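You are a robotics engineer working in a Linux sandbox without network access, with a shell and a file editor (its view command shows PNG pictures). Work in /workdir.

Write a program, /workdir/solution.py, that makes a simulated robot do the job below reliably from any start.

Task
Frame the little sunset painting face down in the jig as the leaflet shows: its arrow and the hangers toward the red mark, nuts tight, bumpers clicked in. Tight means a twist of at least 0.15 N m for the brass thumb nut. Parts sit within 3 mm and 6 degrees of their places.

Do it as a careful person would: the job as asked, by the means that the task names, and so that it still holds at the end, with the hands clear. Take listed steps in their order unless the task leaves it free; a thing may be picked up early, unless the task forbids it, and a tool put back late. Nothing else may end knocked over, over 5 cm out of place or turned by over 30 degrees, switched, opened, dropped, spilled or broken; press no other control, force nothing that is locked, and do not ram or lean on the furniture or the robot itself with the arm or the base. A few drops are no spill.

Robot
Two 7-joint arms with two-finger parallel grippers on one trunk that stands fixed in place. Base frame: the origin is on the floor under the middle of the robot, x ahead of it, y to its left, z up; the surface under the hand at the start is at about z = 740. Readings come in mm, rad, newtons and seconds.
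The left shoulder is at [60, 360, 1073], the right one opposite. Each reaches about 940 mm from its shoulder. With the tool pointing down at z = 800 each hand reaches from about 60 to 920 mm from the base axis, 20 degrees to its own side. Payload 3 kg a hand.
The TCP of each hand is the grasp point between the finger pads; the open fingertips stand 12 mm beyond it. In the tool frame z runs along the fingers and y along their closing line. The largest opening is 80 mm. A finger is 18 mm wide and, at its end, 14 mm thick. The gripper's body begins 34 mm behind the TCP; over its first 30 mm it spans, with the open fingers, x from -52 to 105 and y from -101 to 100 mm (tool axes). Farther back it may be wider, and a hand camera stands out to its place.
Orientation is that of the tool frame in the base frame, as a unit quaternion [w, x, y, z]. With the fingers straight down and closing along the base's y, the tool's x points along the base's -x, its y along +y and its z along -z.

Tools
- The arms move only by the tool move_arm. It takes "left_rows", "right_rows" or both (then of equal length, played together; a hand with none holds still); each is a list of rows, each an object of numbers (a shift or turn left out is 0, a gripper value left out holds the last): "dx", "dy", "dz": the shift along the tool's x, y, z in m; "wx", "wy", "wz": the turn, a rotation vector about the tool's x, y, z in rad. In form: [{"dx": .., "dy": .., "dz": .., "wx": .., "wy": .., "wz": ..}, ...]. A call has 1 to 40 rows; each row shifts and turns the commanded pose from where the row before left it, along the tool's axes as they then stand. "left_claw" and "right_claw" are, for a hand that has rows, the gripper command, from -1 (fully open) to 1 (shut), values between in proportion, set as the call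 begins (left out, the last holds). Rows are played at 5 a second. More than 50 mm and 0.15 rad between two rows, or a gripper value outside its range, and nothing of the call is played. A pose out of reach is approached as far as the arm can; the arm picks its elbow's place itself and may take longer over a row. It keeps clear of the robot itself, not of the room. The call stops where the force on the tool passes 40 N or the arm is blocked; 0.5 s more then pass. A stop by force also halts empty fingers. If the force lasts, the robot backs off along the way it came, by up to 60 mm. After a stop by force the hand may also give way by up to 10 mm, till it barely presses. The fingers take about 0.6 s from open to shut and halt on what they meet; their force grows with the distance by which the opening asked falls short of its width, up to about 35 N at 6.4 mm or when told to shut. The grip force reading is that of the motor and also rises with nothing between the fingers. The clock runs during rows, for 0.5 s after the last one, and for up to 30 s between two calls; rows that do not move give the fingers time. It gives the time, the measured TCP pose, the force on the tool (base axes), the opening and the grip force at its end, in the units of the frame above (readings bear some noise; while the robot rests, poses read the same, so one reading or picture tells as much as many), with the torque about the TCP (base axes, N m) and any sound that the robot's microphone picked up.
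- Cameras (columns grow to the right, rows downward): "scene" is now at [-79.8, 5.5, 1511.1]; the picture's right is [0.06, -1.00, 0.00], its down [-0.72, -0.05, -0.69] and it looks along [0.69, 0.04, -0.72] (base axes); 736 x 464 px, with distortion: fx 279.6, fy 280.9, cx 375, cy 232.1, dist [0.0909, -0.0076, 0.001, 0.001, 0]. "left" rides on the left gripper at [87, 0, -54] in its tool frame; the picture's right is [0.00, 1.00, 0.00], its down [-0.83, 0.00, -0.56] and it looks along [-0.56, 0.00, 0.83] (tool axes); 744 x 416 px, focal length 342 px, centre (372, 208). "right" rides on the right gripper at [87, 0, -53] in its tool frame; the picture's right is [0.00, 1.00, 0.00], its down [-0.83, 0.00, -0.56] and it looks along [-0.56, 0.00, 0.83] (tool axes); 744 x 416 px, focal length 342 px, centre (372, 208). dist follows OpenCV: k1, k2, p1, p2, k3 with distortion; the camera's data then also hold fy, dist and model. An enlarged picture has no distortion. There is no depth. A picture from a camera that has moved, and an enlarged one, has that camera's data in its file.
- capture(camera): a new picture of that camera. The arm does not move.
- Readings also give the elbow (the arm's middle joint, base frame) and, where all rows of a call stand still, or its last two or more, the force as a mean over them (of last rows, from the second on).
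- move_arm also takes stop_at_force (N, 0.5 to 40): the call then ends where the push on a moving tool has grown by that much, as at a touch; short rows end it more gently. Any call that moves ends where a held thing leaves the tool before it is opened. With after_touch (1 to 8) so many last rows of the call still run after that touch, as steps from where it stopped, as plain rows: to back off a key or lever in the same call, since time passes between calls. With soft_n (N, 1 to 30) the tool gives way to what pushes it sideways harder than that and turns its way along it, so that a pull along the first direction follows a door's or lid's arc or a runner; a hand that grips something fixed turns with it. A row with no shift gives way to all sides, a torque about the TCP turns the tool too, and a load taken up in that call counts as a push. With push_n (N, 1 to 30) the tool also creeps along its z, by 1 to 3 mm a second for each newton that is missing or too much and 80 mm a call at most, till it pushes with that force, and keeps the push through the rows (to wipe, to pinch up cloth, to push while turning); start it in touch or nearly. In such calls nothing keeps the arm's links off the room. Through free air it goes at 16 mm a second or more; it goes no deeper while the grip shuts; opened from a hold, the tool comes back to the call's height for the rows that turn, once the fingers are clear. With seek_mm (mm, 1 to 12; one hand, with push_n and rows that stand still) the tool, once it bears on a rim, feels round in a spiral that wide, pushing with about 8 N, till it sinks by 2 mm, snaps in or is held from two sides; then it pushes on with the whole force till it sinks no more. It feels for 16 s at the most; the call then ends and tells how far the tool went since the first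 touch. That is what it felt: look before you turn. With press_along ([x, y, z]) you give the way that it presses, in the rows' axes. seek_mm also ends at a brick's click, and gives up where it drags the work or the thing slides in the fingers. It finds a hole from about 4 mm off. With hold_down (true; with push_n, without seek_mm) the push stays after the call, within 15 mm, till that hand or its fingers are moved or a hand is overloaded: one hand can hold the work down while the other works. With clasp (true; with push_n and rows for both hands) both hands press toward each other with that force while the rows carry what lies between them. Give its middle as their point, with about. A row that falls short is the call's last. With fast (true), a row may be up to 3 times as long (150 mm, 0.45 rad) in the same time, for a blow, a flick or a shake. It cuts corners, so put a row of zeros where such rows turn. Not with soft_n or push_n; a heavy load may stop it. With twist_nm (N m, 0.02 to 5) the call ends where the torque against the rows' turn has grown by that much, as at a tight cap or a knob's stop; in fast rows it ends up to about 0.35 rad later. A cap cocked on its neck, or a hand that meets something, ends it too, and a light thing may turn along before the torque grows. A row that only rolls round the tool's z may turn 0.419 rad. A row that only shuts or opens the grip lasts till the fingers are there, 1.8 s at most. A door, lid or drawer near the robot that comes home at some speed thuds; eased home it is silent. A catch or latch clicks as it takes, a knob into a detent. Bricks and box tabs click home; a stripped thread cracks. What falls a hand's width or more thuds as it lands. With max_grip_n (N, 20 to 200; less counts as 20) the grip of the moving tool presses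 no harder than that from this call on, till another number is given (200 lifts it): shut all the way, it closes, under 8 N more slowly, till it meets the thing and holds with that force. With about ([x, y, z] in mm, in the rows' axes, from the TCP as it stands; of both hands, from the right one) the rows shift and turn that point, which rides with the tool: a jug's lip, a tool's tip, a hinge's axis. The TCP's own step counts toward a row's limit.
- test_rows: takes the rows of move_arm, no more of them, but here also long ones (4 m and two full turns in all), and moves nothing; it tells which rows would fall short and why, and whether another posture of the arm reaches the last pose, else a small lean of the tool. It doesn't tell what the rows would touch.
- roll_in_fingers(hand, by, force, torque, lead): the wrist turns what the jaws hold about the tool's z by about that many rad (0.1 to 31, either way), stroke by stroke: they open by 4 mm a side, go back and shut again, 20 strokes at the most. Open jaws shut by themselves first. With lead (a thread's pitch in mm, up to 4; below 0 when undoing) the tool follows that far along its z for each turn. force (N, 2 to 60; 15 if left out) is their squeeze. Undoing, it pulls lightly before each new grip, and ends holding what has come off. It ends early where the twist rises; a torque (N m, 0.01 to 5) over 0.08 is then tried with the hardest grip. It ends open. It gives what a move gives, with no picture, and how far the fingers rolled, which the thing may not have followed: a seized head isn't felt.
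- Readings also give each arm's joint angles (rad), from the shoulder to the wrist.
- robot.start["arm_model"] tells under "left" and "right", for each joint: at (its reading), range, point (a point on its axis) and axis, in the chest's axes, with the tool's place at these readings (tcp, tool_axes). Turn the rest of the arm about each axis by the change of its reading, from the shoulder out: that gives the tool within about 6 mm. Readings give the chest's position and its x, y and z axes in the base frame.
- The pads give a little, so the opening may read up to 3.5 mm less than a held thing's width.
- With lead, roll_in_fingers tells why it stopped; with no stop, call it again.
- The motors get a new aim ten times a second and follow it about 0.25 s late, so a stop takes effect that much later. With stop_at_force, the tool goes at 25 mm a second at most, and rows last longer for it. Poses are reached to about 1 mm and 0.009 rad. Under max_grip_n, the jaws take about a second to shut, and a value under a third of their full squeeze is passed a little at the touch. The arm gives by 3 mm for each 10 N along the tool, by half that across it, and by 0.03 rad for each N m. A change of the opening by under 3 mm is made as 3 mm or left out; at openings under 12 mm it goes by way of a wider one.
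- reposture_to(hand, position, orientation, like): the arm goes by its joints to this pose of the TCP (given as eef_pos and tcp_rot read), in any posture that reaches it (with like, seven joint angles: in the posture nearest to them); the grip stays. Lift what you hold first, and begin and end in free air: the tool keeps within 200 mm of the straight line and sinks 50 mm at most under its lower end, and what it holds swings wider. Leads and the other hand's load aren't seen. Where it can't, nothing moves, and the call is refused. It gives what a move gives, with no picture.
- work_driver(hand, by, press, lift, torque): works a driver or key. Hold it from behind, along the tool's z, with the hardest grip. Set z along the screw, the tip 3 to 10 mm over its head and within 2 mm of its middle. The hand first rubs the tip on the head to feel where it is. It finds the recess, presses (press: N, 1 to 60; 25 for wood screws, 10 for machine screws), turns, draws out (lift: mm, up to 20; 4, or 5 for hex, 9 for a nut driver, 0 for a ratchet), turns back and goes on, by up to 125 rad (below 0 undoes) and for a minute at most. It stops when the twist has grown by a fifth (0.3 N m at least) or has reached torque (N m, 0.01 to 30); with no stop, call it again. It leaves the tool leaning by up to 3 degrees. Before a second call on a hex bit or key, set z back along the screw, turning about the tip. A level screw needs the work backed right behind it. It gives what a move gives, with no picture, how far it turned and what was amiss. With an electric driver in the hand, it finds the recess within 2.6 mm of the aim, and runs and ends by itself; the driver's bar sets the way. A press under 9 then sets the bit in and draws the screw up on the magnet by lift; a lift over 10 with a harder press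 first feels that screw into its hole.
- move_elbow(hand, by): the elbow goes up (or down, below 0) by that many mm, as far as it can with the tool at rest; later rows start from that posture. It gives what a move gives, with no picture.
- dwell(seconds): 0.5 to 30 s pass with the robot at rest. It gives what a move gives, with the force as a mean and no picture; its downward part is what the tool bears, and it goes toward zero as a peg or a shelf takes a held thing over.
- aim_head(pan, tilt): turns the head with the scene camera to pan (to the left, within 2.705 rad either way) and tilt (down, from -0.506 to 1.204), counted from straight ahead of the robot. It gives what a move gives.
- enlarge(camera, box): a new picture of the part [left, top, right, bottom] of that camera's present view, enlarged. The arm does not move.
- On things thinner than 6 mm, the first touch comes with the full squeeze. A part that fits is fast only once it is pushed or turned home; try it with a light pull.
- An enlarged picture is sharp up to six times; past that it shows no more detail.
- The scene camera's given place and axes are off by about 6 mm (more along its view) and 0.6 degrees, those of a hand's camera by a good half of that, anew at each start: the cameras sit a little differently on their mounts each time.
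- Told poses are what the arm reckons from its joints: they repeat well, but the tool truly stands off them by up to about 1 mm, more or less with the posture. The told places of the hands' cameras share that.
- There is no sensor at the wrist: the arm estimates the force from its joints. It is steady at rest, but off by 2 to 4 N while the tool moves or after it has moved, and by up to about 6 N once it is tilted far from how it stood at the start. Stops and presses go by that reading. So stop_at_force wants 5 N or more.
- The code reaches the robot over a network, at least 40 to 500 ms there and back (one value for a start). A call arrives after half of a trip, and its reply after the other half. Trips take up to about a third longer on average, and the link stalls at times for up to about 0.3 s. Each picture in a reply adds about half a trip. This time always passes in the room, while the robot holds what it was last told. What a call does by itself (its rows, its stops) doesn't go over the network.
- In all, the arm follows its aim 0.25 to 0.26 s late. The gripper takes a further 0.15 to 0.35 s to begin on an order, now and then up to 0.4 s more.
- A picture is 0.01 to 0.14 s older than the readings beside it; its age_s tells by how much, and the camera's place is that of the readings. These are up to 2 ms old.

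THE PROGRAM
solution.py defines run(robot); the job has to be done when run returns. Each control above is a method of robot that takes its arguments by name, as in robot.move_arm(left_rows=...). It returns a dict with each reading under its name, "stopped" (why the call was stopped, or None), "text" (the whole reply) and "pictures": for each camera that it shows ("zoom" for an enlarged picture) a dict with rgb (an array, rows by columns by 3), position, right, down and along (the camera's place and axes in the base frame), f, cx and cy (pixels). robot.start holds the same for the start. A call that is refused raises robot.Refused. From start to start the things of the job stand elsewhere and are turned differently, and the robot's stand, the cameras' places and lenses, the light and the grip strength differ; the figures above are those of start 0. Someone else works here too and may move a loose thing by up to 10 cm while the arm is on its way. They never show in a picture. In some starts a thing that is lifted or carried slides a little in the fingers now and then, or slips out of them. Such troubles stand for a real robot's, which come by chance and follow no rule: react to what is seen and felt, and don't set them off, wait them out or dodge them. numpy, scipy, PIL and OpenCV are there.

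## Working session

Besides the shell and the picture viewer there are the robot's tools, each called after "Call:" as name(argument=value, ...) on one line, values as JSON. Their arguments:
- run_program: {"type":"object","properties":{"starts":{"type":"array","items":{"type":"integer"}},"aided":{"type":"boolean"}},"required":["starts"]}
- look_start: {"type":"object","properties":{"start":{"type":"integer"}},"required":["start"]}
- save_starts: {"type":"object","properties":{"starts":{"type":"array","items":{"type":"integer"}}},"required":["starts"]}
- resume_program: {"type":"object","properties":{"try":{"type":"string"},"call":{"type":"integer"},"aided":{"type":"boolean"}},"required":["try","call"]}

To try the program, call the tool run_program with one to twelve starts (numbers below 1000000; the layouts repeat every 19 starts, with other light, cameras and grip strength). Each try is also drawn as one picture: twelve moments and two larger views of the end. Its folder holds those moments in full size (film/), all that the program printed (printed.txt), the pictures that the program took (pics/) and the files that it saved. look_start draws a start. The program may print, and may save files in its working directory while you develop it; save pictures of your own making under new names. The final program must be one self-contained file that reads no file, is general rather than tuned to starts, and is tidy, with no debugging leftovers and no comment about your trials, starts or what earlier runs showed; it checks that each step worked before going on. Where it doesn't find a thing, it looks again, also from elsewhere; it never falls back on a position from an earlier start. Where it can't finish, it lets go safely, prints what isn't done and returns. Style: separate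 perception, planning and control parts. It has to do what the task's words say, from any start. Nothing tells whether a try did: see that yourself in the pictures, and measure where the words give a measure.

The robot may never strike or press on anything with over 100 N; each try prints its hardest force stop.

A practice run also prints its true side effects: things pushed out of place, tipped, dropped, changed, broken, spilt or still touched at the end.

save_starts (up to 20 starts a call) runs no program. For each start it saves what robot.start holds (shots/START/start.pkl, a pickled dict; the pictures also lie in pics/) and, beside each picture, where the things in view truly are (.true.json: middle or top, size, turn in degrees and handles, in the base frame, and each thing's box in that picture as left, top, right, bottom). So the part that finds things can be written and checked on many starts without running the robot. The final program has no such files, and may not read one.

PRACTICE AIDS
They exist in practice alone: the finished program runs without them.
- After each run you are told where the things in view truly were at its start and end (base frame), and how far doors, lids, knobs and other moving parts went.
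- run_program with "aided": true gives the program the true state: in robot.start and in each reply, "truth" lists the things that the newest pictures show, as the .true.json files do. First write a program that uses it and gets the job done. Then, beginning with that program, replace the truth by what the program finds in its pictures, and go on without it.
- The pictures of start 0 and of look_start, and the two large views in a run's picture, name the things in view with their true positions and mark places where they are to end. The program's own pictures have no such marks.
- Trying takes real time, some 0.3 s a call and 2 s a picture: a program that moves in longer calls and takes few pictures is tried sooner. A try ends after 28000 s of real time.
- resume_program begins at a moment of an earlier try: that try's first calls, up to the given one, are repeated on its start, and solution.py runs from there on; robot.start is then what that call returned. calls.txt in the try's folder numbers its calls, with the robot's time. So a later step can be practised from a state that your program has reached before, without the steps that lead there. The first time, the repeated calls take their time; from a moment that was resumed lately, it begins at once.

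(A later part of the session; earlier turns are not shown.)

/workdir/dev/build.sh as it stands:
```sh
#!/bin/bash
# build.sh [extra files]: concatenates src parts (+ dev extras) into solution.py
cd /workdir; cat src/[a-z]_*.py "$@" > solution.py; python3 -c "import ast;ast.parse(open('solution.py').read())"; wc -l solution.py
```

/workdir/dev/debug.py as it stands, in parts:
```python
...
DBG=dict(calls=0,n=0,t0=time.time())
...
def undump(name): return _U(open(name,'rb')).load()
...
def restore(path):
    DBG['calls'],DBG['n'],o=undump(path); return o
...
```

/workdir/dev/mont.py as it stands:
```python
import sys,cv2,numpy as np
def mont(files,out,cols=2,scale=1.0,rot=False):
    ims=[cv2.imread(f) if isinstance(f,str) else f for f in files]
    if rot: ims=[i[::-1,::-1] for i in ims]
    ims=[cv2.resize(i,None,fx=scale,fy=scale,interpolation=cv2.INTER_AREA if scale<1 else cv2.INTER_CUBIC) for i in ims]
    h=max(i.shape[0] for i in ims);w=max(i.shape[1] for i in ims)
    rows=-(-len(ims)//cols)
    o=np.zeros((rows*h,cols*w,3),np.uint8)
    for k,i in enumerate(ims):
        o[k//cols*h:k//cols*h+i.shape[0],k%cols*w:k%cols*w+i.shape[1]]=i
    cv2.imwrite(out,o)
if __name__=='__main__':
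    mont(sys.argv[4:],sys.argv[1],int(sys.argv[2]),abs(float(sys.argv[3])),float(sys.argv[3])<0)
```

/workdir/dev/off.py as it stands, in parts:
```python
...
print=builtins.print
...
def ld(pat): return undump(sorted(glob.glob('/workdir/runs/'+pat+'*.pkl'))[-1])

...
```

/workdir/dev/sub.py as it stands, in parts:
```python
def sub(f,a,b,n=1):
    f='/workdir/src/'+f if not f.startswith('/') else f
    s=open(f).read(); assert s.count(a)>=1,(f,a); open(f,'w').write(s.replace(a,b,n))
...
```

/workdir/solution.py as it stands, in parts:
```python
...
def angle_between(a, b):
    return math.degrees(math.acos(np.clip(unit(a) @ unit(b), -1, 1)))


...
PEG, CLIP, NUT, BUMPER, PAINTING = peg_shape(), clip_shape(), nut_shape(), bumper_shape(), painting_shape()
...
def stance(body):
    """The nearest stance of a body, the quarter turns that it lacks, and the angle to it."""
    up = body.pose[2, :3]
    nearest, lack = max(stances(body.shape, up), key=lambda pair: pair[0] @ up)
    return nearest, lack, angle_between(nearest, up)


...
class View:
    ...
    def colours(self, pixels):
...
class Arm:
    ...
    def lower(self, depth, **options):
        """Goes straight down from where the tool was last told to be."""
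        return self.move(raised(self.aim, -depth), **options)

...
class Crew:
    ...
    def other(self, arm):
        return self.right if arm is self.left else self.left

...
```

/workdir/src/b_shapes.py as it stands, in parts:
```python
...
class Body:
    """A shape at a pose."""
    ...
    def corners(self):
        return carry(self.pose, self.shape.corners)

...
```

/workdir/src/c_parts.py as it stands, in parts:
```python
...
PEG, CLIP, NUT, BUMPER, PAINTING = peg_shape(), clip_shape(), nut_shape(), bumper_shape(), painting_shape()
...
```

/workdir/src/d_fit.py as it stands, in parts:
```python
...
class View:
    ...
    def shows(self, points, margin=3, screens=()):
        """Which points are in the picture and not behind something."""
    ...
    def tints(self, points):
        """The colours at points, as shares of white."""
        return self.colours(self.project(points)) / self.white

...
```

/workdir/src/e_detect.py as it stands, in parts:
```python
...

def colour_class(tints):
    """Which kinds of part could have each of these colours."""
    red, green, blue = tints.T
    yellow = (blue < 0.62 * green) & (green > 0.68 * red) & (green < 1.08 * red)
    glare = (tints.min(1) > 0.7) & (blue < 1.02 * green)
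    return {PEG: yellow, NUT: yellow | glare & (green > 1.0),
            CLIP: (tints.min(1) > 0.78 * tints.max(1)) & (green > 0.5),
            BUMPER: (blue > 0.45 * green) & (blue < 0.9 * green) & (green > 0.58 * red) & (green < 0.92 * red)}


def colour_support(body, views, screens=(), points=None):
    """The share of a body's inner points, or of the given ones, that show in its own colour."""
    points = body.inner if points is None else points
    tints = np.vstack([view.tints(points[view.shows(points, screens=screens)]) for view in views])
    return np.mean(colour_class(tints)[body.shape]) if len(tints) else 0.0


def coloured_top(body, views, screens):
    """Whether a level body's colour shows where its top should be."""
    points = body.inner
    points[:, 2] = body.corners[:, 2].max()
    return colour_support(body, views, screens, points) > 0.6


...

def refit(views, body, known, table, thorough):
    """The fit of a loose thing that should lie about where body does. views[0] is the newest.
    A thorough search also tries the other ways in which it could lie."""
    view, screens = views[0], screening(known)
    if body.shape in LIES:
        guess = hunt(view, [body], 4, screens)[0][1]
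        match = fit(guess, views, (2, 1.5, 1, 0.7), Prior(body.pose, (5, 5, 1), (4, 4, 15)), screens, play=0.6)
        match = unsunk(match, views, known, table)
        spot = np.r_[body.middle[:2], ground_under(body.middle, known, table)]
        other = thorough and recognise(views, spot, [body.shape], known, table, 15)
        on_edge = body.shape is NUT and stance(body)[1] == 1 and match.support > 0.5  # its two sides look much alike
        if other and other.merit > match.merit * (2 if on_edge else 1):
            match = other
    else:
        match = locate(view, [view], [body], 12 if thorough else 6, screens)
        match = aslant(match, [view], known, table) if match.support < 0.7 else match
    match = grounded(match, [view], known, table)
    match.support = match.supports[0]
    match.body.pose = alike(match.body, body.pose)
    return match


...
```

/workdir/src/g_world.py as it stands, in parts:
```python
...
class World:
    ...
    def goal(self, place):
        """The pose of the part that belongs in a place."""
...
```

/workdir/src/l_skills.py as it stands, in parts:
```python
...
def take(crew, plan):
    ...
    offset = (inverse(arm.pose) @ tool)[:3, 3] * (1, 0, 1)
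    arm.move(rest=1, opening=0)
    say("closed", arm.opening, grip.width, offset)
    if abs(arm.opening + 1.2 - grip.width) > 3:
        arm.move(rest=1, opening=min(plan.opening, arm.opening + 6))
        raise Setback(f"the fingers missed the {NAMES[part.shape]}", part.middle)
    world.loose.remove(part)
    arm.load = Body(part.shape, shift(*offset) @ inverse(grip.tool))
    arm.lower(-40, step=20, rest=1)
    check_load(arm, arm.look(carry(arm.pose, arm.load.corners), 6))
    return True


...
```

```bash
cd /workdir; cat src/h_plan.py
```

```text
# =============================================================================
# Planning: how to take hold of a part, and where to put it down.
# =============================================================================

@dataclass(eq=False)
class Grip:
    """The tool's pose in a part's frame, and the width of the part between the pads."""
    tool: np.ndarray
    width: float
    cost: float = 0.0


@dataclass(eq=False)
class Plan:
    """Which arm takes a part and how, and where it goes. Without a place, it is only put down elsewhere."""
    part: Part
    arm: object
    grip: Grip
    opening: float
    place: tuple = None
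    goal: np.ndarray = None


@dataclass(eq=False)
class Drag:
    """Which arm draws a part along the ground, from which pose of the tool, and which way. With no opening
    the shut fingertips rest on the part. Otherwise they come down beside it, and pinch it as it lies."""
    part: Part
    arm: object
    tool: np.ndarray
    opening: float
    way: np.ndarray


def leaning(yaw, lean):
    """The tool pointing down, but leaning so that its camera rises."""
    return turn(Z, yaw) @ turn(Y, lean) @ DOWN


def grips_from_above(tip, yaws, width, cost=0.0):
    """Grips with the middle of the fingertips at a point of the part."""
    return [Grip(shift(*tip) @ shift(z=6 * abs(math.sin(math.radians(lean)))) @ leaning(yaw, lean)
                 @ shift(z=-FINGER_TIP), width, cost + abs(lean) / 15) for yaw in yaws for lean in (0, -12, 12, -24, 24)]


# The grips with which a part can be built in.
GRIPS = {
    **{bar: [grip for x in (0, -30, 30, -55, 55) if abs(x) < bar.high[0] - 55
             for grip in grips_from_above((x, BAR_WIDTH / 2, 7), (0, 180), BAR_WIDTH, abs(x) / 20)] for bar in BARS},
    PEG: grips_from_above((0, 0, -0.5), (0, 180), 10.5) + grips_from_above((0, 0, -0.5), (90, 270), 22, 3),
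    CLIP: grips_from_above((2, 0, 0), (0, 180), 14) + grips_from_above((2, 0, 1), (0, 180), 14, 2),
    NUT: grips_from_above((0, 0, 3), range(0, 360, 30), 21.8),
    PAINTING: grips_from_above((0, 0, 6.5), (0, 180), CROSSBAR),
    BUMPER: grips_from_above((0, 0, 1), range(0, 360, 30), 14),
}
# The lines along which the fingers can close on a part: a point, the direction, the width and a cost.
HANDLES = {
    **{bar: [((x, BAR_WIDTH / 2, 13), Y, BAR_WIDTH, abs(x) / 20) for x in (0, -30, 30, -50, 50)] for bar in BARS},
    PEG: [((0, 0, 0), X, 22, 0), ((0, 0, 0), Y, 10.5, 0.5), ((0, 0, 0), Z, 13, 0)],
    CLIP: [((x, 0, 2.85), Y, 14, abs(x - 2) / 15) for x in (2, 17, -9)]
          + [((4.3, 0, 2.85), X, 42, 0.5), ((6, 0, 2.85), Z, 5.7, 1)],
    NUT: [((0, 0, 5.5), Z, 11, 2)],
    BUMPER: [((0, 0, 0), Z, 17, 1)],
}
LEANS = (0, -7, 7, -14, 14, -24, 24, 36, 46)
LEAN_LIMITS = (-32, 46)  # beyond these the camera or the hand's body meets the table


def handles(part):
    found = list(HANDLES.get(part.shape, ()))
    if part.shape in ROUND:
        up = part.pose[2, :3]
        yaws = range(0, 180, 30) if abs(up[2]) > 0.97 else [heading(up) + 90]
        middle = (0, 0, 7.1 if part.shape is NUT else 0)
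        found += [(middle, turn(Z, yaw)[:3, 0], 2 * part.shape.high[0], 0) for yaw in yaws]
    return found


def lowest(shape, pose):
    return carry(pose, shape.corners)[:, 2].min()


def loose_grips(part):
    """The grips with which a part can be lifted as it lies."""
    grips = []
    for point, axis, width, cost in handles(part):
        point, line = carry(part.pose, point), part.pose[:3, :3] @ axis
        highest = point[2] + (1.5 if part.shape is PEG else -1)
        if abs(line[2]) < 0.2:
            highest, line = highest - abs(line[2]) * width / 2, unit(line * (1, 1, 0))
        for y, lean in itertools.product((line, -line) if abs(line[2]) < 0.35 else (), LEANS):
            z = unit(y * y[2] - Z)
            tool = from_axes(np.cross(y, z), y, z, point) @ turn(Y, lean) @ shift(z=-3)
            tips = lowest(finger_shape(round(width + 7)), tool)
            least = max(0.0, lowest(part.shape, part.pose) + 1.3 - tips)
            grips += [Grip(inverse(part.pose) @ raised(tool, least + more), width, cost + abs(lean) / 25 + more / 3)
                      for more in np.arange(0, 8, 1.5) if tips + least + more < highest + 1.5 * (more == 0)]
    return grips


def opening_for(world, part, grip):
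    """How far the fingers can be open on their way down to a grip, or None if they cannot get there."""
    for spare in (12, 7):
        if world.admits(part.pose @ grip.tool, grip.width + spare, part):
            return grip.width + spare
    return None


def habit(arm, tools):
    """A cost that keeps a new plan near the one that an arm is following, and off those that went wrong."""
    return np.array([0.3 * min(1.0, angle_apart(tool, arm.pose) / 20) + 0.3 * arm.parked
                     + sum(distance(tool, bad) < 12 and angle_apart(tool, bad) < 18 for bad in arm.mishaps)
                     for tool in tools])


def upright(part):
    """Whether a part stands as it is built in, but for its heading."""
    _, lack, angle = stance(part)
    return lack == 0 and angle < 15


def plan_direct(world, arms, part, places):
    """A grip with which one arm can both take a part and build it in at one of the places."""
    if not upright(part):
        return None
    if part.pose[2, 2] < 0:
        part.pose = part.pose @ turn(X, 180)
    spins = range(0, 360, 30) if part.shape in ROUND else (0, 180) if part.shape is PEG else (0,)
    ends = [(place, world.goal(place) @ turn(Z, spin)) for place in places for spin in spins]
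    grips = GRIPS[part.shape]
    picks = np.array([part.pose @ grip.tool for grip in grips])
    costs = []
    for arm in arms:
        pick = arm.chain.solve(picks)[1] + [grip.cost for grip in grips] + habit(arm, picks)
        seat = arm.chain.solve([goal @ grip.tool for grip in grips for _, goal in ends])[1]
        costs.append(pick[:, None] + 2 * seat.reshape(len(grips), -1))
    costs, openings = np.array(costs), {}
    for a, g, e in zip(*np.unravel_index(np.argsort(costs, axis=None), costs.shape)):
        if costs[a, g, e] > 12:
            break
        if g not in openings:
            openings[g] = opening_for(world, part, grips[g])
        if openings[g] and world.admits(raised(ends[e][1] @ grips[g].tool, 8), grips[g].width + 8, part):
            return Plan(part, arms[a], grips[g], openings[g], *ends[e])
    return None


def rests(shape, grip):
    """The ways to put down a part in a grip: the quarter turns that it then lacks,
    the tool's lean, and the angle by which the part has to settle by itself."""
    for up, lack in stances(shape, np.cross(grip.tool[:3, 1], Z)):
        x, y, z = up @ grip.tool[:3, :3]
        needed = math.degrees(math.atan2(x, -z))
        lean = float(np.clip(needed, *LEAN_LIMITS))
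        if abs(y) < 0.25 and abs(needed - lean) < 15:
            yield lack, lean, abs(needed - lean)


def pick_options(world, arms, part):
    """The ways to lift a part and put it down again, the best first: the quarter turns
    that it then lacks, a plan without a goal, and the tool's lean at the end."""
    grips, options, openings = loose_grips(part), [], {}
    picks = [part.pose @ grip.tool for grip in grips]
    for arm in arms if grips else ():
        for grip, strain in zip(grips, arm.chain.solve(picks)[1] + habit(arm, picks)):
            options += [(20 * lack + settling / 4 + abs(lean) / 40 + grip.cost + strain, lack, arm, grip, lean)
                        for lack, lean, settling in rests(part.shape, grip) if strain < 9]
    for _, lack, arm, grip, lean in sorted(options, key=lambda option: option[0]):
        if grip not in openings:
            openings[grip] = opening_for(world, part, grip)
        if openings[grip]:
            yield lack, Plan(part, arm, grip, openings[grip]), lean


def landings(world, plan, lean, spots):
    """The poses in which a plan's arm can let its part go at the spots, the best first.
    spots are pairs of a point and a cost."""
    part, grip = plan.part, plan.grip
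    goal = set_down(part.shape, leaning(0, lean) @ inverse(grip.tool), (0, 0, 0.3)).pose
    goal = raised(goal, max(0.0, 1.3 - lowest(finger_shape(round(grip.width)), goal @ grip.tool)))
    goals = [shift(*point) @ turn(Z, yaw) @ goal for point, _ in spots for yaw in range(0, 360, 30)]
    if goals:
        costs = plan.arm.chain.solve(np.array(goals) @ grip.tool)[1] + np.repeat([cost for _, cost in spots], 12)
        for k in np.argsort(costs):
            if (costs[k] < 14 and world.admits(goals[k] @ grip.tool, grip.width + 14, part)
                    and world.clearance(Body(part.shape, raised(goals[k], 8)), part) > 6):
                yield goals[k], spots[k // 12][0]


def rated_spots(world, part, takers):
    """The free spots, each with a cost that is low if it is roomy, near and easy for one of the takers."""
    spots = world.free_spots(part, hook_room(world))
    if not spots:
        return []
    tools = [shift(*point + 15 * Z) @ leaning(yaw, 0) for point, _ in spots for yaw in (-60, 0, 60)]
    strains = np.min([arm.chain.solve(tools)[1].reshape(-1, 3).min(1) for arm in takers], axis=0)
    return [(point, min(strain, 6) + max(0, 55 - room) / 12 + np.linalg.norm(point - part.middle) / 400)
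            for (point, room), strain in zip(spots, strains)]


@contextlib.contextmanager
def supposing(part, pose):
    """Lets the planning try out a part at another pose."""
    before, part.pose = part.pose, pose
    try:
        yield
    finally:
        part.pose = before


def plan_shift(world, arms, part, places=None):
    """A way to put a part down at a free spot, as nearly upright as can be. If it is
    due at one of the places, it has to be a step nearer to that from there."""
    def leads_on(goal, ground, lack):
        with supposing(part, laid_flat(Body(part.shape, goal), ground).pose):
            if lack:
                return next(pick_options(world, arms, part), (lack,))[0] < lack
            return plan_direct(world, arms, part, places) is not None

    seats = [world.goal(place) @ shift(z=15) @ leaning(yaw, 0) for place in places or () for yaw in range(0, 360, 90)]
    takers = [arm for arm in arms if seats and arm.chain.solve(seats)[1].min() < 4] or arms
    spots, tried = rated_spots(world, part, takers), collections.Counter()
    for lack, plan, lean in pick_options(world, arms, part):
        tried[plan.arm, lack] += 1
        if tried[plan.arm, lack] <= 2:
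            for goal, point in itertools.islice(landings(world, plan, lean, spots), 12):
                if not places or leads_on(goal, point[2], lack):
                    plan.goal = goal
                    return plan
    return None


def plan_room(world, arms, part):
    """A move that takes away a neighbour that keeps the fingers from a part."""
    gaps = {other: part.clearance(other, 60) for other in world.loose
            if other is not part and other.certain and other.shape in HANDLES}
    for other in sorted((other for other in gaps if gaps[other] < 60), key=gaps.get):
        with supposing(other, raised(other.pose, -200)):
            helps = any(pick_options(world, arms, part))
        plan = helps and plan_shift(world, arms, other)
        if plan:
            return plan
    return None


def tips_at(point, attitude):
    """The tool's pose with the lowest edges of the fingertips at a point."""
    corners = carry(attitude, finger_shape(0).corners)
    return shift(*point - corners[corners[:, 2] < corners[:, 2].min() + 0.01].mean(0)) @ attitude


def touches(world, arms, part):
    """The arms, poses and openings with which the fingertips can rest on a part or straddle it, the best first."""
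    options = []
    spots = [part.middle] + [carry(part.pose, (x, 0, 2.85)) for x in (-8, 16) if part.shape is CLIP]
    for yaw, lean, aside, spot in itertools.product(range(0, 360, 30), (0, -7, 7, -14, 14, -24, 24), (0, -9, 9), spots):
        top = np.r_[spot[:2], ground_under(spot + 30 * Z, [part], world.table)]
        options.append((2 * (part.shape in ROUND) + abs(lean) / 15 + abs(aside) / 6 + np.linalg.norm(spot - part.middle) / 10,
                        tips_at(top, leaning(yaw, lean)) @ shift(y=aside), 0))
    foot = np.r_[part.middle[:2], ground_under(part.middle, world.bodies(part), world.table)]
    for yaw, lean in itertools.product(range(0, 360, 10), LEANS):
        tool = tips_at(foot + 1.8 * Z, leaning(yaw, lean))
        width = 2 * np.abs(carry(inverse(tool), part.corners)[:, 1]).max()
        options.append((1 + abs(lean) / 40 + width / 25, tool, width + 10))
    tools = [tool for _, tool, _ in options]
    rated = [(cost + strain, arm, tool, opening) for arm in arms
             for (cost, tool, opening), strain in zip(options, arm.chain.solve(tools)[1] + habit(arm, tools)) if strain < 9]
    for _, arm, tool, opening in sorted(rated, key=lambda option: option[0]):
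        if Body(finger_shape(round(opening)), tool).clearance(part) > -2 and world.admits(raised(tool, -1), opening, part):
            yield arm, tool, opening


def drag_ways(world, arms, part, pinched):
    """The ways along which a part can slide into the open: first those that end where it can be gripped."""
    others = [body for body in world.bodies(part) if body.clearance(part, 140) < 140]
    ground = ground_under(part.middle, others, world.table)
    walls = [Solid(np.vstack([corners, corners - 100 * Z])) for body in others for solid in body.shape.solids
             for corners in [carry(body.pose, solid.corners)] if corners[:, 2].max() > ground + 2]
    feelers, turns, options = carry(part.pose, part.shape.feelers), range(0, 360, 15), []
    if part.shape in ROUND and stance(part)[1] == 1 and not pinched:
        turns = heading(part.pose[:3, 2]) + np.array([-15, 0, 15, 165, 180, 195])
    for degrees, length in itertools.product(turns, (20, 35, 55, 80, 110)):
        way = length * turn(Z, degrees)[:3, 0]
        end = part.middle + way
        gaps = [min([24] + [wall.gap(feelers + k * way).min() for wall in walls]) for k in np.linspace(0, 1, length // 5)]
        level = np.ptp([ground, *ground_under(end + ring(circle(part.shape.radius), 0), others, world.table)]) < 2
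        if min(gaps) >= min(gaps[0], 2) - 0.5 and level and world.top.gap(end[None])[0] < 0:
            stretch = min(np.linalg.norm((end - arm.chain.points[0])[:2]) for arm in arms)
            options.append((length / 8 - gaps[-1] + max(0, stretch - 740), way))
    ways = [way for _, way in sorted(options, key=lambda option: option[0])[:20]]
    for way in ways:
        with supposing(part, laid_flat(Body(part.shape, shift(*way) @ part.pose), ground).pose):
            good = any(pick_options(world, arms, part))
        if good:
            yield way
    yield from ways


def plan_drag(world, arms, part):
    """A way to draw a small part into the open."""
    holds = collections.defaultdict(list)
    for arm, tool, opening in itertools.islice(touches(world, arms, part), 30) if part.shape in LIES else ():
        holds[opening > 0].append((arm, tool, opening))
    for pinched in holds:
        for way in drag_ways(world, arms, part, pinched):
            for arm, tool, opening in holds[pinched]:
                path = [shift(*way * k - Z) @ tool for k in (0.25, 0.5, 0.75, 1)]
                if (all(world.admits(pose, opening, part, heights=(0, 25)) for pose in path)
                        and arm.chain.solve(path)[1].max() < 9):
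                    return Drag(part, arm, tool, opening, way)
    return None


def plan_for(world, arms, parts, places=None):
    """The next move that brings one of the parts to one of the places, or nearer to it.
    Without places, the move that gets it out of the way."""
    parts = sorted(parts, key=lambda part: (part.failures, part.middle[1]))
    plans = itertools.chain((plan_direct(world, arms, part, places) for part in parts if places),
                            (plan_shift(world, arms, part, places) for part in parts),
                            (plan_room(world, arms, part) for part in parts),
                            (plan_drag(world, arms, part) for part in parts))
    plan = next(filter(None, plans), None)
    if plan is None:
        parts[0].failures += 1
        raise Setback(f"neither hand gets at the {NAMES[parts[0].shape]}", parts[0].middle)
    return plan


def plan_upright(world, arms, point, opening, *but):
    """The arm and the pose with which the tool stands upright at a point most easily."""
    tools = [shift(*point) @ leaning(yaw, 0) for yaw in range(0, 360, 30)]
    options = [(cost, arm, tool) for arm in arms
               for cost, tool in zip(arm.chain.solve(tools)[1] + habit(arm, tools), tools) if np.isfinite(cost)]
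    for _, arm, tool in sorted(options, key=lambda option: option[0]):
        if world.admits(raised(tool, 3), opening, *but):
            return arm, tool
    raise Setback("neither hand gets at the frame", point)


def sight(target, span, yaw, lean):
    """The tool's pose from which its camera looks at a target, leaning from the vertical."""
    camera = leaning(yaw, angle_between(CAMERA[:3, 2], Z) - lean) @ CAMERA
    return placed(camera, target) @ shift(z=-span) @ inverse(CAMERA)


def plan_sight(world, arms, target, span, ways):
    """The arm and pose that look at a target most easily. ways are triples of yaw, lean and cost."""
    tools = [sight(target, span, yaw, lean) for yaw, lean, _ in ways]
    options = []
    for arm in arms:
        joints, strain = arm.chain.solve(tools)
        costs = strain + [cost for *_, cost in ways] + 0.1 * np.abs(joints - arm.joints).max(1)
        options += [(cost, arm, tool) for cost, tool in zip(costs, tools) if np.isfinite(cost)]
    for _, arm, tool in sorted(options, key=lambda option: option[0]):
        if world is None or world.clearance(Body(PALM, tool), beyond=30) >= 30:
            return arm, tool
    return None, None


def from_above(yaw):
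    return [(yaw, lean, (lean / 15) ** 2) for lean in range(-30, 31, 10)]


def slanting(yaw, lean):
    return [(yaw + turned, lean + more, abs(turned) / 20 + more / 10) for turned in (-20, 0, 20) for more in (0, 10, 20)]


# The painting lies face up on its rack. One hand hooks a finger under its end, tips it up,
# grips it and holds it out. The other takes it by the crossbar on its back.

def pitched(pitch):
    """The tool pointing along x and pitched down, with one finger above the other."""
    along, _, up = turn(Y, pitch)[:3, :3].T
    return from_axes(np.cross(up, along), up, along)


def hook_path(painting, aside):
    """The tool's poses that put the lower finger under the painting's right end, and tip it up."""
    inward = painting.pose[:3, 1] * np.sign(painting.pose[1, 1])
    edge = (shift(*painting.pose[:3, 3] - PAINTING_THICKNESS * Z) @ turn(Z, heading(inward))
            @ shift(-PAINTING_HALF[1], aside))
    pivot, depth, steep, flat = PAINTING_HALF[1] + 46.7, 10.0, 48.0, 26.0

    def tool(tilt, pitch, below=0.0, back=0.0):
        prop = carry(shift(pivot) @ turn(Y, tilt), (depth - back - pivot, 0, -below))
        return edge @ shift(*prop) @ pitched(pitch) @ shift(0, 40, 6.5)

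    return ([tool(0, steep, -22, 50), tool(0, steep, 3, depth + 4), tool(0, steep, 3)]
            + [tool(11 * k, steep + (flat - steep) * k) for k in np.linspace(0, 1, 5)])


def hook_bodies(painting, aside):
    return [Body(shape, tool) for tool in hook_path(painting, aside) for shape in (finger_shape(80), PALM)]


def hook_room(world):
    """The space that is to be kept free for taking the painting off its rack."""
    return [body for part in world.loose if part.shape is PAINTING and not upright(part) for body in hook_bodies(part, 0)]


def plan_hook(world, arms, painting):
    """The arm that hooks the painting, how far aside from the middle of its end, and the parts in the way."""
    options = []
    for arm, aside in itertools.product(arms, (0, -15, 15, -30, 30)):
        strain = arm.chain.solve(hook_path(painting, aside))[1].max()
        touched = [other for other in world.bodies(painting) if np.isfinite(strain)
                   and min(body.clearance(other, 5) for body in hook_bodies(painting, aside)) < 3]
        if np.isfinite(strain) and all(other in world.loose for other in touched):
            options.append((strain + abs(aside) / 15 + 4 * len(touched), arm, aside, touched))
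    return min(options, key=lambda option: option[0])[1:] if options else None


def plan_handover(world, giver, taker):
    """Where one arm holds the painting out, and the grip with which the other takes it."""
    tools = np.array([shift(x, 0, world.table + 280) @ turn(Z, yaw) @ pitched(pitch) @ turn(Z, 180)
                      for x in (500, 600, 700) for yaw in (-30, 0, 30, 45, 60) for pitch in (30, 45)])
    joints, strain = giver.chain.solve(tools)
    strain = strain + 0.5 * np.abs(joints - giver.joints).max(1)
    options = []
    for grip in GRIPS[PAINTING]:
        seat = taker.chain.solve([world.goal(("painting", 0)) @ grip.tool])[1][0]
        costs = strain + grip.cost + 2 * seat + np.maximum(
            *(taker.chain.solve(tools @ giver.load.pose @ grip.tool @ shift(z=-back))[1] for back in (0, 100)))
        options.append((costs.min(), tools[costs.argmin()], grip))
    return min(options, key=lambda option: option[0])[1:]
```

```bash
cd /workdir; cat dev/sub.py; cat > /tmp/t1.py <<'E'
exec(open('/workdir/dev/off.py').read())
# tints at peg tops: empty pockets and seated pegs
for run in ('042_start42','042_start46','042_start40','042_start44','042_start43','042_start45','042_start48'):
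    crew=restore(f'/workdir/runs/{run}/ck_pegs.pkl'); w=crew.world
    n1=DBG['n']; restore(f'/workdir/runs/{run}/ck_bars.pkl'); n0=DBG['n']
    out=[]
    for f in sorted(glob.glob(f'/workdir/runs/{run}/d*_sighted*.pkl'))+sorted(glob.glob(f'/workdir/runs/{run}/d*_seated*bar.pkl')):
        n=int(os.path.basename(f)[1:4])
        if not n0-1<=n<=n1 or n%2: continue
        v,b=undump(f)
        for k in range(4):
            body=Body(PEG,w.goal(('peg',k))); p=body.inner; p[:,2]=body.corners[:,2].max()
            s=v.shows(p)
            if s.mean()>0.8:
                t=v.tints(p[s]); r,g,bl=t.T
                ok=(g>0.68*r)&(g<1.08*r)
                out.append(f"d{n}p{k}:{np.mean(ok&(bl<0.62*g)):.2f}/{np.mean(ok&(bl<0.76*g)):.2f}/{np.median(g):.2f}")
    print(run,' '.join(out))
E
python3 /tmp/t1.py
```

```text
def sub(f,a,b,n=1):
    f='/workdir/src/'+f if not f.startswith('/') else f
    s=open(f).read(); assert s.count(a)>=1,(f,a); open(f,'w').write(s.replace(a,b,n))
def cut(f,start,end,new):
    f='/workdir/src/'+f if not f.startswith('/') else f
    s=open(f).read(); a=s.index(start); b=s.index(end,a+1) if end else len(s); open(f,'w').write(s[:a]+new+s[b:])
042_start42 d28p3:0.32/0.34/0.09 d30p3:0.84/0.84/0.87 d32p3:0.90/0.93/0.85 d38p0:0.34/0.35/0.05 d40p0:0.93/1.00/0.82 d42p0:0.42/1.00/0.80 d46p0:1.00/1.00/0.73 d52p1:0.34/0.35/0.08 d54p1:1.00/1.00/0.76 d56p1:1.00/1.00/0.73 d70p2:0.31/0.31/0.09 d72p2:1.00/1.00/0.91 d74p2:1.00/1.00/0.81 d22p2:0.00/0.05/0.02
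042_start46 d30p3:0.05/0.15/0.03 d32p3:1.00/1.00/1.29 d34p3:0.44/1.00/1.20 d38p3:1.00/1.00/0.82 d44p0:0.37/0.38/0.08 d46p0:1.00/1.00/0.92 d48p0:1.00/1.00/0.84 d54p2:0.35/0.35/0.09 d56p2:1.00/1.00/0.95 d58p2:1.00/1.00/0.87 d68p1:0.47/0.58/0.07 d70p1:1.00/1.00/0.86 d72p1:1.00/1.00/0.84 d24p2:0.00/0.13/0.05 d24p3:0.00/0.02/0.09
042_start40 d30p2:0.32/0.34/0.05 d32p2:1.00/1.00/0.84 d34p2:1.00/1.00/0.83 d40p1:0.34/0.37/0.05 d42p1:1.00/1.00/0.86 d44p1:1.00/1.00/0.83 d50p0:0.28/0.39/0.06 d52p0:1.00/1.00/0.79 d54p0:1.00/1.00/0.72 d60p3:0.02/0.06/0.03 d62p3:1.00/1.00/0.71 d64p3:1.00/1.00/0.69 d24p3:0.03/0.05/0.09
042_start44 d30p2:0.34/0.34/0.05 d32p2:1.00/1.00/0.89 d34p2:1.00/1.00/0.92 d40p3:0.32/0.39/0.10 d42p3:0.61/0.78/0.87 d44p3:0.61/0.72/0.90 d50p1:0.37/0.47/0.14 d52p1:0.84/0.85/0.77 d54p1:1.00/1.00/0.77 d60p0:0.42/0.42/0.09 d62p0:1.00/1.00/0.91 d64p0:1.00/1.00/0.79 d24p3:0.00/0.00/0.06
042_start43 d42p3:0.39/0.39/0.06 d44p3:1.00/1.00/0.84 d46p3:1.00/1.00/0.87 d52p2:0.35/0.42/0.05 d54p2:1.00/1.00/0.91 d56p2:0.78/1.00/0.86 d68p0:0.31/0.31/0.05 d70p0:1.00/1.00/0.83 d72p0:1.00/1.00/0.77 d82p1:0.41/0.42/0.04 d84p1:1.00/1.00/0.85 d86p1:1.00/1.00/0.82
042_start45 d34p3:0.34/0.42/0.08 d36p3:1.00/1.00/0.86 d38p3:1.00/1.00/0.89 d54p0:0.10/0.20/0.02 d56p0:1.00/1.00/1.55 d58p0:1.00/1.00/1.12 d64p2:0.34/0.35/0.04 d66p2:1.00/1.00/0.85 d68p2:1.00/1.00/0.85 d74p1:0.35/0.37/0.06 d76p1:1.00/1.00/0.88 d78p1:1.00/1.00/0.84
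042_start48 d26p2:0.31/0.39/0.03 d28p2:1.00/1.00/0.84 d30p2:0.47/1.00/0.83 d36p3:0.29/0.32/0.08 d38p3:1.00/1.00/0.84 d40p3:1.00/1.00/0.72 d46p1:0.34/0.37/0.06 d48p1:1.00/1.00/0.87 d50p1:1.00/1.00/0.83 d56p0:0.29/0.29/0.07 d58p0:1.00/1.00/0.85 d60p0:1.00/1.00/0.79 d20p2:0.00/0.00/0.05 d20p3:0.00/0.02/0.12
```

```bash
cd /workdir; cat > /tmp/e1.py <<'E'
exec(open('/workdir/dev/sub.py').read())
sub('e_detect.py','''def colour_class(tints):
    """Which kinds of part could have each of these colours."""
    red, green, blue = tints.T
    yellow = (blue < 0.62 * green) & (green > 0.68 * red) & (green < 1.08 * red)''','''def colour_class(tints, sheen=0.0):
    """Which kinds of part could have each of these colours. A sheen makes a bright yellow so much paler."""
    red, green, blue = tints.T
    yellow = (blue < (0.62 + sheen * (green > 0.55)) * green) & (green > 0.68 * red) & (green < 1.08 * red)''')
sub('e_detect.py','def colour_support(body, views, screens=(), points=None):','def colour_support(body, views, screens=(), points=None, sheen=0.0):')
sub('e_detect.py','np.mean(colour_class(tints)[body.shape]) if','np.mean(colour_class(tints, sheen)[body.shape]) if')
sub('e_detect.py','return colour_support(body, views, screens, points) > 0.6','return colour_support(body, views, screens, points, sheen=0.14) > 0.6')
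sub('e_detect.py','''        on_edge = body.shape is NUT and stance(body)[1] == 1 and match.support > 0.5  # its two sides look much alike
        if other and other.merit > match.merit * (2 if on_edge else 1):''','''        doubtful = match.support > 0.5 and two_faced(body, view)
        if other and other.merit > match.merit * (2 if doubtful else 1):''')
sub('e_detect.py','''def refit(views''','''def two_faced(body, view):
    """Whether a part looks much the same in a view when it is turned over."""
    if body.shape is CLIP:
        return stance(body)[1] != 1 and angle_between(view.eye - body.middle, Z) < 12
    return body.shape is NUT and stance(body)[1] == 1


def refit(views''')
sub('l_skills.py','''    arm.lower(-40, step=20, rest=1)
    check_load''','''    arm.lower(-70, step=20, rest=1)
    check_load''')
E
python3 /tmp/e1.py; dev/build.sh dev/debug.py; python3 -c "import ast;ast.parse(open('/workdir/solution.py').read())"; python3 - <<'E'
exec(open('/workdir/dev/off.py').read())
v,b=ld('042_start42/d116')
print(angle_between(v.eye-b[0].middle,Z), stance(b[0]))
E
python3 -m pyflakes --version
```

```text
3011 solution.py
5.117923069312987 (array([-0.12,  0.  ,  0.99]), 0, 0.0061948783875889245)
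python3.13: No module named pyflakes
```

Call:
run_program(starts=[50,51,52,53,54,55,56])

```text
start 50: the program ran to its end; ended at 1900 s after 1009 calls; force stops 1, the hardest at 40 N; side effects: none; picture: runs/043_start50/film.png
truly, at the start (base frame, mm): hanger frame bar middle [612.0, 460.0, 760.0], turned -11.0 degrees; drilled frame bar middle [596.0, 293.0, 760.0], turned -1.0 degrees; short frame bar middle [548.0, 356.0, 760.0], turned 3.0 degrees; short frame bar middle [565.0, 556.0, 760.0], turned 171.0 degrees; yellow bow-tie peg middle [583.0, -72.0, 751.0], turned -121.0 degrees; white canvas clip middle [627.0, 201.0, 755.0], turned 133.0 degrees; yellow bow-tie peg middle [449.0, -202.0, 746.0], turned -62.0 degrees; white canvas clip middle [817.0, -37.0, 743.0], turned -84.0 degrees; yellow bow-tie peg middle [465.0, -106.0, 746.0], turned 71.0 degrees; white canvas clip middle [561.0, -308.0, 751.0], turned -156.0 degrees; yellow bow-tie peg middle [476.0, 6.0, 746.0], turned 128.0 degrees; white canvas clip middle [488.0, -332.0, 748.0], turned -157.0 degrees; little sunset painting middle [792.0, -200.0, 780.0], turned -80.0 degrees; brass thumb nut middle [818.0, 61.0, 745.0], turned 39.0 degrees; brass thumb nut middle [671.0, -302.0, 745.0], turned 167.0 degrees; brass thumb nut middle [449.0, 77.0, 745.0], turned -119.0 degrees
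truly, at the end (base frame, mm): hanger frame bar middle [700.0, 104.0, 772.0], turned 90.0 degrees; drilled frame bar middle [551.0, 105.0, 772.0], turned -90.0 degrees; short frame bar middle [625.0, 205.0, 772.0], turned 180.0 degrees; short frame bar middle [625.0, 5.0, 772.0], turned 0.0 degrees; yellow bow-tie peg middle [700.0, 4.0, 766.0], turned -139.0 degrees; white canvas clip middle [625.0, 203.0, 773.0], turned 178.0 degrees; white canvas clip middle [699.0, 104.0, 773.0], turned 91.0 degrees; yellow bow-tie peg middle [550.0, 205.0, 766.0], turned -136.0 degrees; white canvas clip middle [552.0, 104.0, 773.0], turned -91.0 degrees; yellow bow-tie peg middle [550.0, 4.0, 766.0], turned 135.0 degrees; white canvas clip middle [624.0, 6.0, 773.0], turned 0.0 degrees; little sunset painting middle [625.0, 104.0, 765.0], turned 90.0 degrees; brass thumb nut middle [625.0, 208.0, 784.0], turned -101.0 degrees; brass thumb nut middle [625.0, 2.0, 784.0], turned -129.0 degrees; brass thumb nut middle [703.0, 104.0, 784.0], turned -73.0 degrees; brass thumb nut middle [548.0, 105.0, 784.0], turned 17.0 degrees
Setback: the clip slipped out of the fingers.
Setback: the short bar is not where it was.
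Setback: something is in the way of the peg.
The painting is framed.
END calls=1009 t=1900.0 real=2631 setbacks=3

start 51: the program ran to its end; ended at 2003 s after 968 calls; force stops 0; side effects: none; picture: runs/043_start51/film.png
truly, at the start (base frame, mm): hanger frame bar middle [601.0, 487.0, 760.0], turned -1.0 degrees; drilled frame bar middle [625.0, 355.0, 760.0], turned -3.0 degrees; short frame bar middle [596.0, 414.0, 760.0], turned -2.0 degrees; short frame bar middle [810.0, 559.0, 760.0], turned -177.0 degrees; yellow bow-tie peg middle [468.0, 26.0, 746.0], turned -111.0 degrees; white canvas clip middle [704.0, 201.0, 755.0], turned 93.0 degrees; yellow bow-tie peg middle [501.0, -218.0, 754.0], turned 32.0 degrees; white canvas clip middle [635.0, 174.0, 755.0], turned -164.0 degrees; yellow bow-tie peg middle [633.0, -8.0, 746.0], turned 152.0 degrees; white canvas clip middle [452.0, 74.0, 743.0], turned -99.0 degrees; yellow bow-tie peg middle [792.0, 118.0, 746.0], turned 159.0 degrees; white canvas clip middle [626.0, -268.0, 748.0], turned 141.0 degrees; little sunset painting middle [746.0, -162.0, 780.0], turned -88.0 degrees; brass thumb nut middle [729.0, -303.0, 745.0], turned 121.0 degrees; brass thumb nut middle [454.0, -127.0, 745.0], turned 90.0 degrees; brass thumb nut middle [635.0, -113.0, 749.0], turned -118.0 degrees
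truly, at the end (base frame, mm): hanger frame bar middle [700.0, 154.0, 772.0], turned 90.0 degrees; drilled frame bar middle [551.0, 155.0, 772.0], turned -90.0 degrees; short frame bar middle [625.0, 255.0, 772.0], turned 180.0 degrees; short frame bar middle [625.0, 55.0, 772.0], turned 0.0 degrees; yellow bow-tie peg middle [550.0, 255.0, 766.0], turned -135.0 degrees; white canvas clip middle [699.0, 155.0, 773.0], turned 89.0 degrees; white canvas clip middle [625.0, 56.0, 773.0], turned 0.0 degrees; yellow bow-tie peg middle [700.0, 54.0, 766.0], turned 44.0 degrees; white canvas clip middle [625.0, 253.0, 773.0], turned 179.0 degrees; yellow bow-tie peg middle [551.0, 54.0, 766.0], turned 135.0 degrees; white canvas clip middle [552.0, 155.0, 773.0], turned -90.0 degrees; little sunset painting middle [625.0, 155.0, 765.0], turned 91.0 degrees; brass thumb nut middle [625.0, 52.0, 784.0], turned 178.0 degrees; brass thumb nut middle [625.0, 258.0, 784.0], turned 7.0 degrees; brass thumb nut middle [703.0, 154.0, 784.0], turned 52.0 degrees; brass thumb nut middle [548.0, 155.0, 784.0], turned 125.0 degrees
The painting is framed.
END calls=968 t=2003.0 real=3010 setbacks=0

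start 52: the program ran to its end; ended at 1768 s after 1053 calls; force stops 0; side effects: none; picture: runs/043_start52/film.png
truly, at the start (base frame, mm): hanger frame bar middle [719.0, 426.0, 760.0], turned 175.0 degrees; drilled frame bar middle [749.0, 252.0, 760.0], turned -9.0 degrees; short frame bar middle [775.0, 342.0, 760.0], turned -4.0 degrees; short frame bar middle [608.0, 518.0, 760.0], turned 9.0 degrees; yellow bow-tie peg middle [615.0, -340.0, 754.0], turned -155.0 degrees; white canvas clip middle [724.0, 53.0, 755.0], turned 81.0 degrees; white canvas clip middle [596.0, -137.0, 751.0], turned -44.0 degrees; yellow bow-tie peg middle [557.0, -410.0, 746.0], turned 40.0 degrees; white canvas clip middle [637.0, -406.0, 743.0], turned 20.0 degrees; yellow bow-tie peg middle [789.0, -405.0, 746.0], turned -131.0 degrees; white canvas clip middle [820.0, -116.0, 743.0], turned 170.0 degrees; little sunset painting middle [780.0, -255.0, 780.0], turned -90.0 degrees; brass thumb nut middle [513.0, -87.0, 745.0], turned 3.0 degrees; brass thumb nut middle [861.0, 5.0, 745.0], turned 17.0 degrees; brass thumb nut middle [514.0, 17.0, 745.0], turned -25.0 degrees; brass thumb nut middle [520.0, -328.0, 747.0], turned 121.0 degrees
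truly, at the end (base frame, mm): hanger frame bar middle [749.0, 55.0, 772.0], turned 90.0 degrees; drilled frame bar middle [601.0, 55.0, 772.0], turned -90.0 degrees; short frame bar middle [675.0, 155.0, 772.0], turned 180.0 degrees; short frame bar middle [675.0, -45.0, 772.0], turned 0.0 degrees; yellow bow-tie peg middle [600.0, 156.0, 766.0], turned -133.0 degrees; white canvas clip middle [748.0, 55.0, 773.0], turned 90.0 degrees; white canvas clip middle [674.0, 155.0, 773.0], turned -179.0 degrees; yellow bow-tie peg middle [600.0, -45.0, 766.0], turned 134.0 degrees; white canvas clip middle [674.0, -44.0, 773.0], turned 0.0 degrees; yellow bow-tie peg middle [749.0, -46.0, 766.0], turned -135.0 degrees; white canvas clip middle [602.0, 55.0, 773.0], turned -89.0 degrees; little sunset painting middle [674.0, 56.0, 765.0], turned 90.0 degrees; brass thumb nut middle [675.0, 158.0, 784.0], turned 4.0 degrees; brass thumb nut middle [752.0, 55.0, 784.0], turned 139.0 degrees; brass thumb nut middle [598.0, 55.0, 784.0], turned -47.0 degrees; brass thumb nut middle [675.0, -48.0, 784.0], turned 166.0 degrees
Setback: the short bar is not where it was.
Setback: the bumper is not where it was.
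The painting is framed.
END calls=1053 t=1768.1 real=2636 setbacks=2

start 53: the program ran to its end; ended at 1798 s after 942 calls; force stops 1, the hardest at 40 N; side effects: none; picture: runs/043_start53/film.png
truly, at the start (base frame, mm): hanger frame bar middle [499.0, 384.0, 760.0], turned 6.0 degrees; drilled frame bar middle [605.0, 252.0, 760.0], turned -170.0 degrees; short frame bar middle [569.0, 322.0, 760.0], turned 0.0 degrees; short frame bar middle [545.0, 460.0, 760.0], turned -3.0 degrees; yellow bow-tie peg middle [350.0, -6.0, 746.0], turned 69.0 degrees; white canvas clip middle [577.0, -131.0, 743.0], turned -171.0 degrees; yellow bow-tie peg middle [347.0, -90.0, 746.0], turned -145.0 degrees; white canvas clip middle [393.0, 44.0, 743.0], turned 10.0 degrees; yellow bow-tie peg middle [534.0, -155.0, 746.0], turned -173.0 degrees; white canvas clip middle [575.0, 80.0, 755.0], turned 100.0 degrees; yellow bow-tie peg middle [352.0, -416.0, 746.0], turned 87.0 degrees; white canvas clip middle [392.0, -421.0, 743.0], turned -151.0 degrees; little sunset painting middle [710.0, -235.0, 780.0], turned -105.0 degrees; brass thumb nut middle [374.0, 110.0, 745.0], turned -18.0 degrees; brass thumb nut middle [437.0, -151.0, 753.0], turned -77.0 degrees; brass thumb nut middle [697.0, -10.0, 745.0], turned -26.0 degrees
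truly, at the end (base frame, mm): hanger frame bar middle [600.0, 55.0, 772.0], turned 90.0 degrees; drilled frame bar middle [452.0, 55.0, 772.0], turned -90.0 degrees; short frame bar middle [526.0, 155.0, 772.0], turned 180.0 degrees; short frame bar middle [525.0, -45.0, 772.0], turned 0.0 degrees; yellow bow-tie peg middle [451.0, 155.0, 766.0], turned 45.0 degrees; white canvas clip middle [599.0, 54.0, 773.0], turned 92.0 degrees; white canvas clip middle [526.0, 154.0, 773.0], turned 180.0 degrees; white canvas clip middle [453.0, 55.0, 773.0], turned -90.0 degrees; yellow bow-tie peg middle [600.0, -46.0, 766.0], turned 45.0 degrees; white canvas clip middle [526.0, -44.0, 773.0], turned -1.0 degrees; little sunset painting middle [526.0, 55.0, 765.0], turned 90.0 degrees; brass thumb nut middle [449.0, 55.0, 784.0], turned -113.0 degrees; brass thumb nut middle [526.0, 158.0, 784.0], turned -166.0 degrees; brass thumb nut middle [603.0, 55.0, 784.0], turned -93.0 degrees; brass thumb nut middle [525.0, -48.0, 784.0], turned -55.0 degrees; cork bumper middle [449.0, 117.0, 775.0], turned -22.0 degrees
Setback: the nut is not where it was.
The painting is framed.
END calls=942 t=1798.2 real=2582 setbacks=1

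start 54: the program ran to its end; ended at 2004 s after 1005 calls; force stops 2, the hardest at 40 N; side effects: none; picture: runs/043_start54/film.png
truly, at the start (base frame, mm): hanger frame bar middle [636.0, 697.0, 760.0], turned 2.0 degrees; drilled frame bar middle [550.0, 398.0, 760.0], turned 4.0 degrees; short frame bar middle [535.0, 472.0, 760.0], turned 0.0 degrees; short frame bar middle [491.0, 596.0, 760.0], turned 28.0 degrees; yellow bow-tie peg middle [542.0, -34.0, 746.0], turned -88.0 degrees; white canvas clip middle [363.0, 81.0, 743.0], turned 43.0 degrees; yellow bow-tie peg middle [572.0, -28.0, 746.0], turned 13.0 degrees; white canvas clip middle [539.0, 49.0, 747.0], turned -120.0 degrees; yellow bow-tie peg middle [458.0, 37.0, 746.0], turned -177.0 degrees; white canvas clip middle [442.0, -179.0, 751.0], turned -115.0 degrees; yellow bow-tie peg middle [383.0, -54.0, 754.0], turned 72.0 degrees; white canvas clip middle [378.0, -241.0, 747.0], turned 78.0 degrees; little sunset painting middle [639.0, -142.0, 780.0], turned -91.0 degrees; brass thumb nut middle [367.0, 196.0, 745.0], turned 68.0 degrees; brass thumb nut middle [348.0, -109.0, 745.0], turned -98.0 degrees; brass thumb nut middle [466.0, -237.0, 750.0], turned 156.0 degrees
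truly, at the end (base frame, mm): hanger frame bar middle [599.0, 205.0, 772.0], turned 90.0 degrees; drilled frame bar middle [451.0, 204.0, 772.0], turned -90.0 degrees; short frame bar middle [525.0, 105.0, 772.0], turned 0.0 degrees; short frame bar middle [525.0, 305.0, 772.0], turned -180.0 degrees; yellow bow-tie peg middle [450.0, 104.0, 766.0], turned -44.0 degrees; white canvas clip middle [598.0, 206.0, 773.0], turned 91.0 degrees; yellow bow-tie peg middle [450.0, 305.0, 766.0], turned 45.0 degrees; white canvas clip middle [525.0, 106.0, 773.0], turned 0.0 degrees; yellow bow-tie peg middle [600.0, 105.0, 766.0], turned -135.0 degrees; white canvas clip middle [525.0, 304.0, 773.0], turned -180.0 degrees; yellow bow-tie peg middle [599.0, 306.0, 766.0], turned 135.0 degrees; white canvas clip middle [451.0, 205.0, 773.0], turned -90.0 degrees; little sunset painting middle [525.0, 205.0, 765.0], turned 90.0 degrees; brass thumb nut middle [525.0, 102.0, 784.0], turned 117.0 degrees; brass thumb nut middle [602.0, 205.0, 784.0], turned -33.0 degrees; brass thumb nut middle [448.0, 204.0, 784.0], turned 157.0 degrees
The painting is framed.
END calls=1005 t=2003.7 real=2831 setbacks=0

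start 55: the program ran to its end; ended at 1757 s after 994 calls; force stops 2, the hardest at 40 N; side effects: none; picture: runs/043_start55/film.png
truly, at the start (base frame, mm): hanger frame bar middle [572.0, 539.0, 760.0], turned 2.0 degrees; drilled frame bar middle [577.0, 406.0, 760.0], turned 6.0 degrees; short frame bar middle [601.0, 474.0, 760.0], turned -3.0 degrees; short frame bar middle [528.0, 690.0, 760.0], turned 161.0 degrees; yellow bow-tie peg middle [725.0, 190.0, 746.0], turned -48.0 degrees; white canvas clip middle [629.0, 150.0, 755.0], turned 159.0 degrees; yellow bow-tie peg middle [425.0, 37.0, 746.0], turned -164.0 degrees; white canvas clip middle [582.0, 40.0, 745.0], turned -100.0 degrees; yellow bow-tie peg middle [416.0, 231.0, 746.0], turned -20.0 degrees; white canvas clip middle [512.0, -267.0, 743.0], turned 93.0 degrees; yellow bow-tie peg middle [485.0, -224.0, 754.0], turned -114.0 degrees; white canvas clip middle [438.0, 96.0, 745.0], turned 6.0 degrees; little sunset painting middle [670.0, -110.0, 780.0], turned -83.0 degrees; brass thumb nut middle [446.0, -256.0, 745.0], turned -107.0 degrees; brass thumb nut middle [580.0, -266.0, 745.0], turned -14.0 degrees; brass thumb nut middle [393.0, -134.0, 745.0], turned 95.0 degrees
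truly, at the end (base frame, mm): hanger frame bar middle [649.0, 204.0, 772.0], turned 90.0 degrees; drilled frame bar middle [501.0, 205.0, 772.0], turned -90.0 degrees; short frame bar middle [575.0, 105.0, 772.0], turned 0.0 degrees; short frame bar middle [575.0, 304.0, 772.0], turned 179.0 degrees; yellow bow-tie peg middle [500.0, 105.0, 766.0], turned -45.0 degrees; white canvas clip middle [576.0, 303.0, 773.0], turned -179.0 degrees; yellow bow-tie peg middle [649.0, 104.0, 766.0], turned -135.0 degrees; white canvas clip middle [649.0, 204.0, 773.0], turned 92.0 degrees; yellow bow-tie peg middle [500.0, 306.0, 766.0], turned -135.0 degrees; white canvas clip middle [575.0, 106.0, 773.0], turned -1.0 degrees; white canvas clip middle [502.0, 205.0, 773.0], turned -91.0 degrees; little sunset painting middle [576.0, 204.0, 765.0], turned 90.0 degrees; brass thumb nut middle [652.0, 204.0, 784.0], turned 19.0 degrees; brass thumb nut middle [575.0, 102.0, 784.0], turned 47.0 degrees; brass thumb nut middle [575.0, 307.0, 784.0], turned 20.0 degrees; brass thumb nut middle [498.0, 205.0, 784.0], turned 170.0 degrees
The painting is framed.
END calls=994 t=1757.0 real=2631 setbacks=0

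start 56: the program ran to its end; ended at 1489 s after 909 calls; force stops 0; side effects: none; picture: runs/043_start56/film.png
truly, at the start (base frame, mm): hanger frame bar middle [617.0, 443.0, 760.0], turned 3.0 degrees; drilled frame bar middle [670.0, 297.0, 760.0], turned 0.0 degrees; short frame bar middle [652.0, 367.0, 760.0], turned -166.0 degrees; short frame bar middle [627.0, 555.0, 760.0], turned -20.0 degrees; yellow bow-tie peg middle [483.0, -175.0, 754.0], turned -175.0 degrees; white canvas clip middle [442.0, -72.0, 743.0], turned 162.0 degrees; yellow bow-tie peg middle [780.0, -330.0, 746.0], turned -49.0 degrees; white canvas clip middle [592.0, -298.0, 751.0], turned -47.0 degrees; yellow bow-tie peg middle [520.0, -369.0, 746.0], turned -16.0 degrees; white canvas clip middle [690.0, -167.0, 743.0], turned 16.0 degrees; yellow bow-tie peg middle [573.0, -364.0, 746.0], turned -14.0 degrees; white canvas clip middle [446.0, -244.0, 743.0], turned -166.0 degrees; little sunset painting middle [824.0, -158.0, 780.0], turned -124.0 degrees; brass thumb nut middle [488.0, -1.0, 745.0], turned 129.0 degrees; brass thumb nut middle [678.0, -48.0, 749.0], turned -33.0 degrees; brass thumb nut middle [574.0, -168.0, 753.0], turned -137.0 degrees
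truly, at the end (base frame, mm): hanger frame bar middle [700.0, 104.0, 772.0], turned 90.0 degrees; drilled frame bar middle [551.0, 104.0, 772.0], turned -90.0 degrees; short frame bar middle [625.0, 204.0, 772.0], turned 180.0 degrees; short frame bar middle [626.0, 4.0, 772.0], turned 0.0 degrees; white canvas clip middle [625.0, 203.0, 773.0], turned -179.0 degrees; yellow bow-tie peg middle [551.0, 205.0, 766.0], turned -134.0 degrees; white canvas clip middle [625.0, 6.0, 773.0], turned 2.0 degrees; yellow bow-tie peg middle [551.0, 4.0, 766.0], turned 137.0 degrees; white canvas clip middle [698.0, 104.0, 773.0], turned 90.0 degrees; yellow bow-tie peg middle [700.0, 4.0, 766.0], turned 45.0 degrees; white canvas clip middle [552.0, 105.0, 773.0], turned -90.0 degrees; little sunset painting middle [625.0, 104.0, 765.0], turned 90.0 degrees; brass thumb nut middle [625.0, 207.0, 784.0], turned 41.0 degrees; brass thumb nut middle [703.0, 104.0, 784.0], turned -34.0 degrees; brass thumb nut middle [626.0, 1.0, 784.0], turned 102.0 degrees; brass thumb nut middle [548.0, 104.0, 784.0], turned 95.0 degrees
The painting is framed.
END calls=908 t=1489.3 real=2373 setbacks=0
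```

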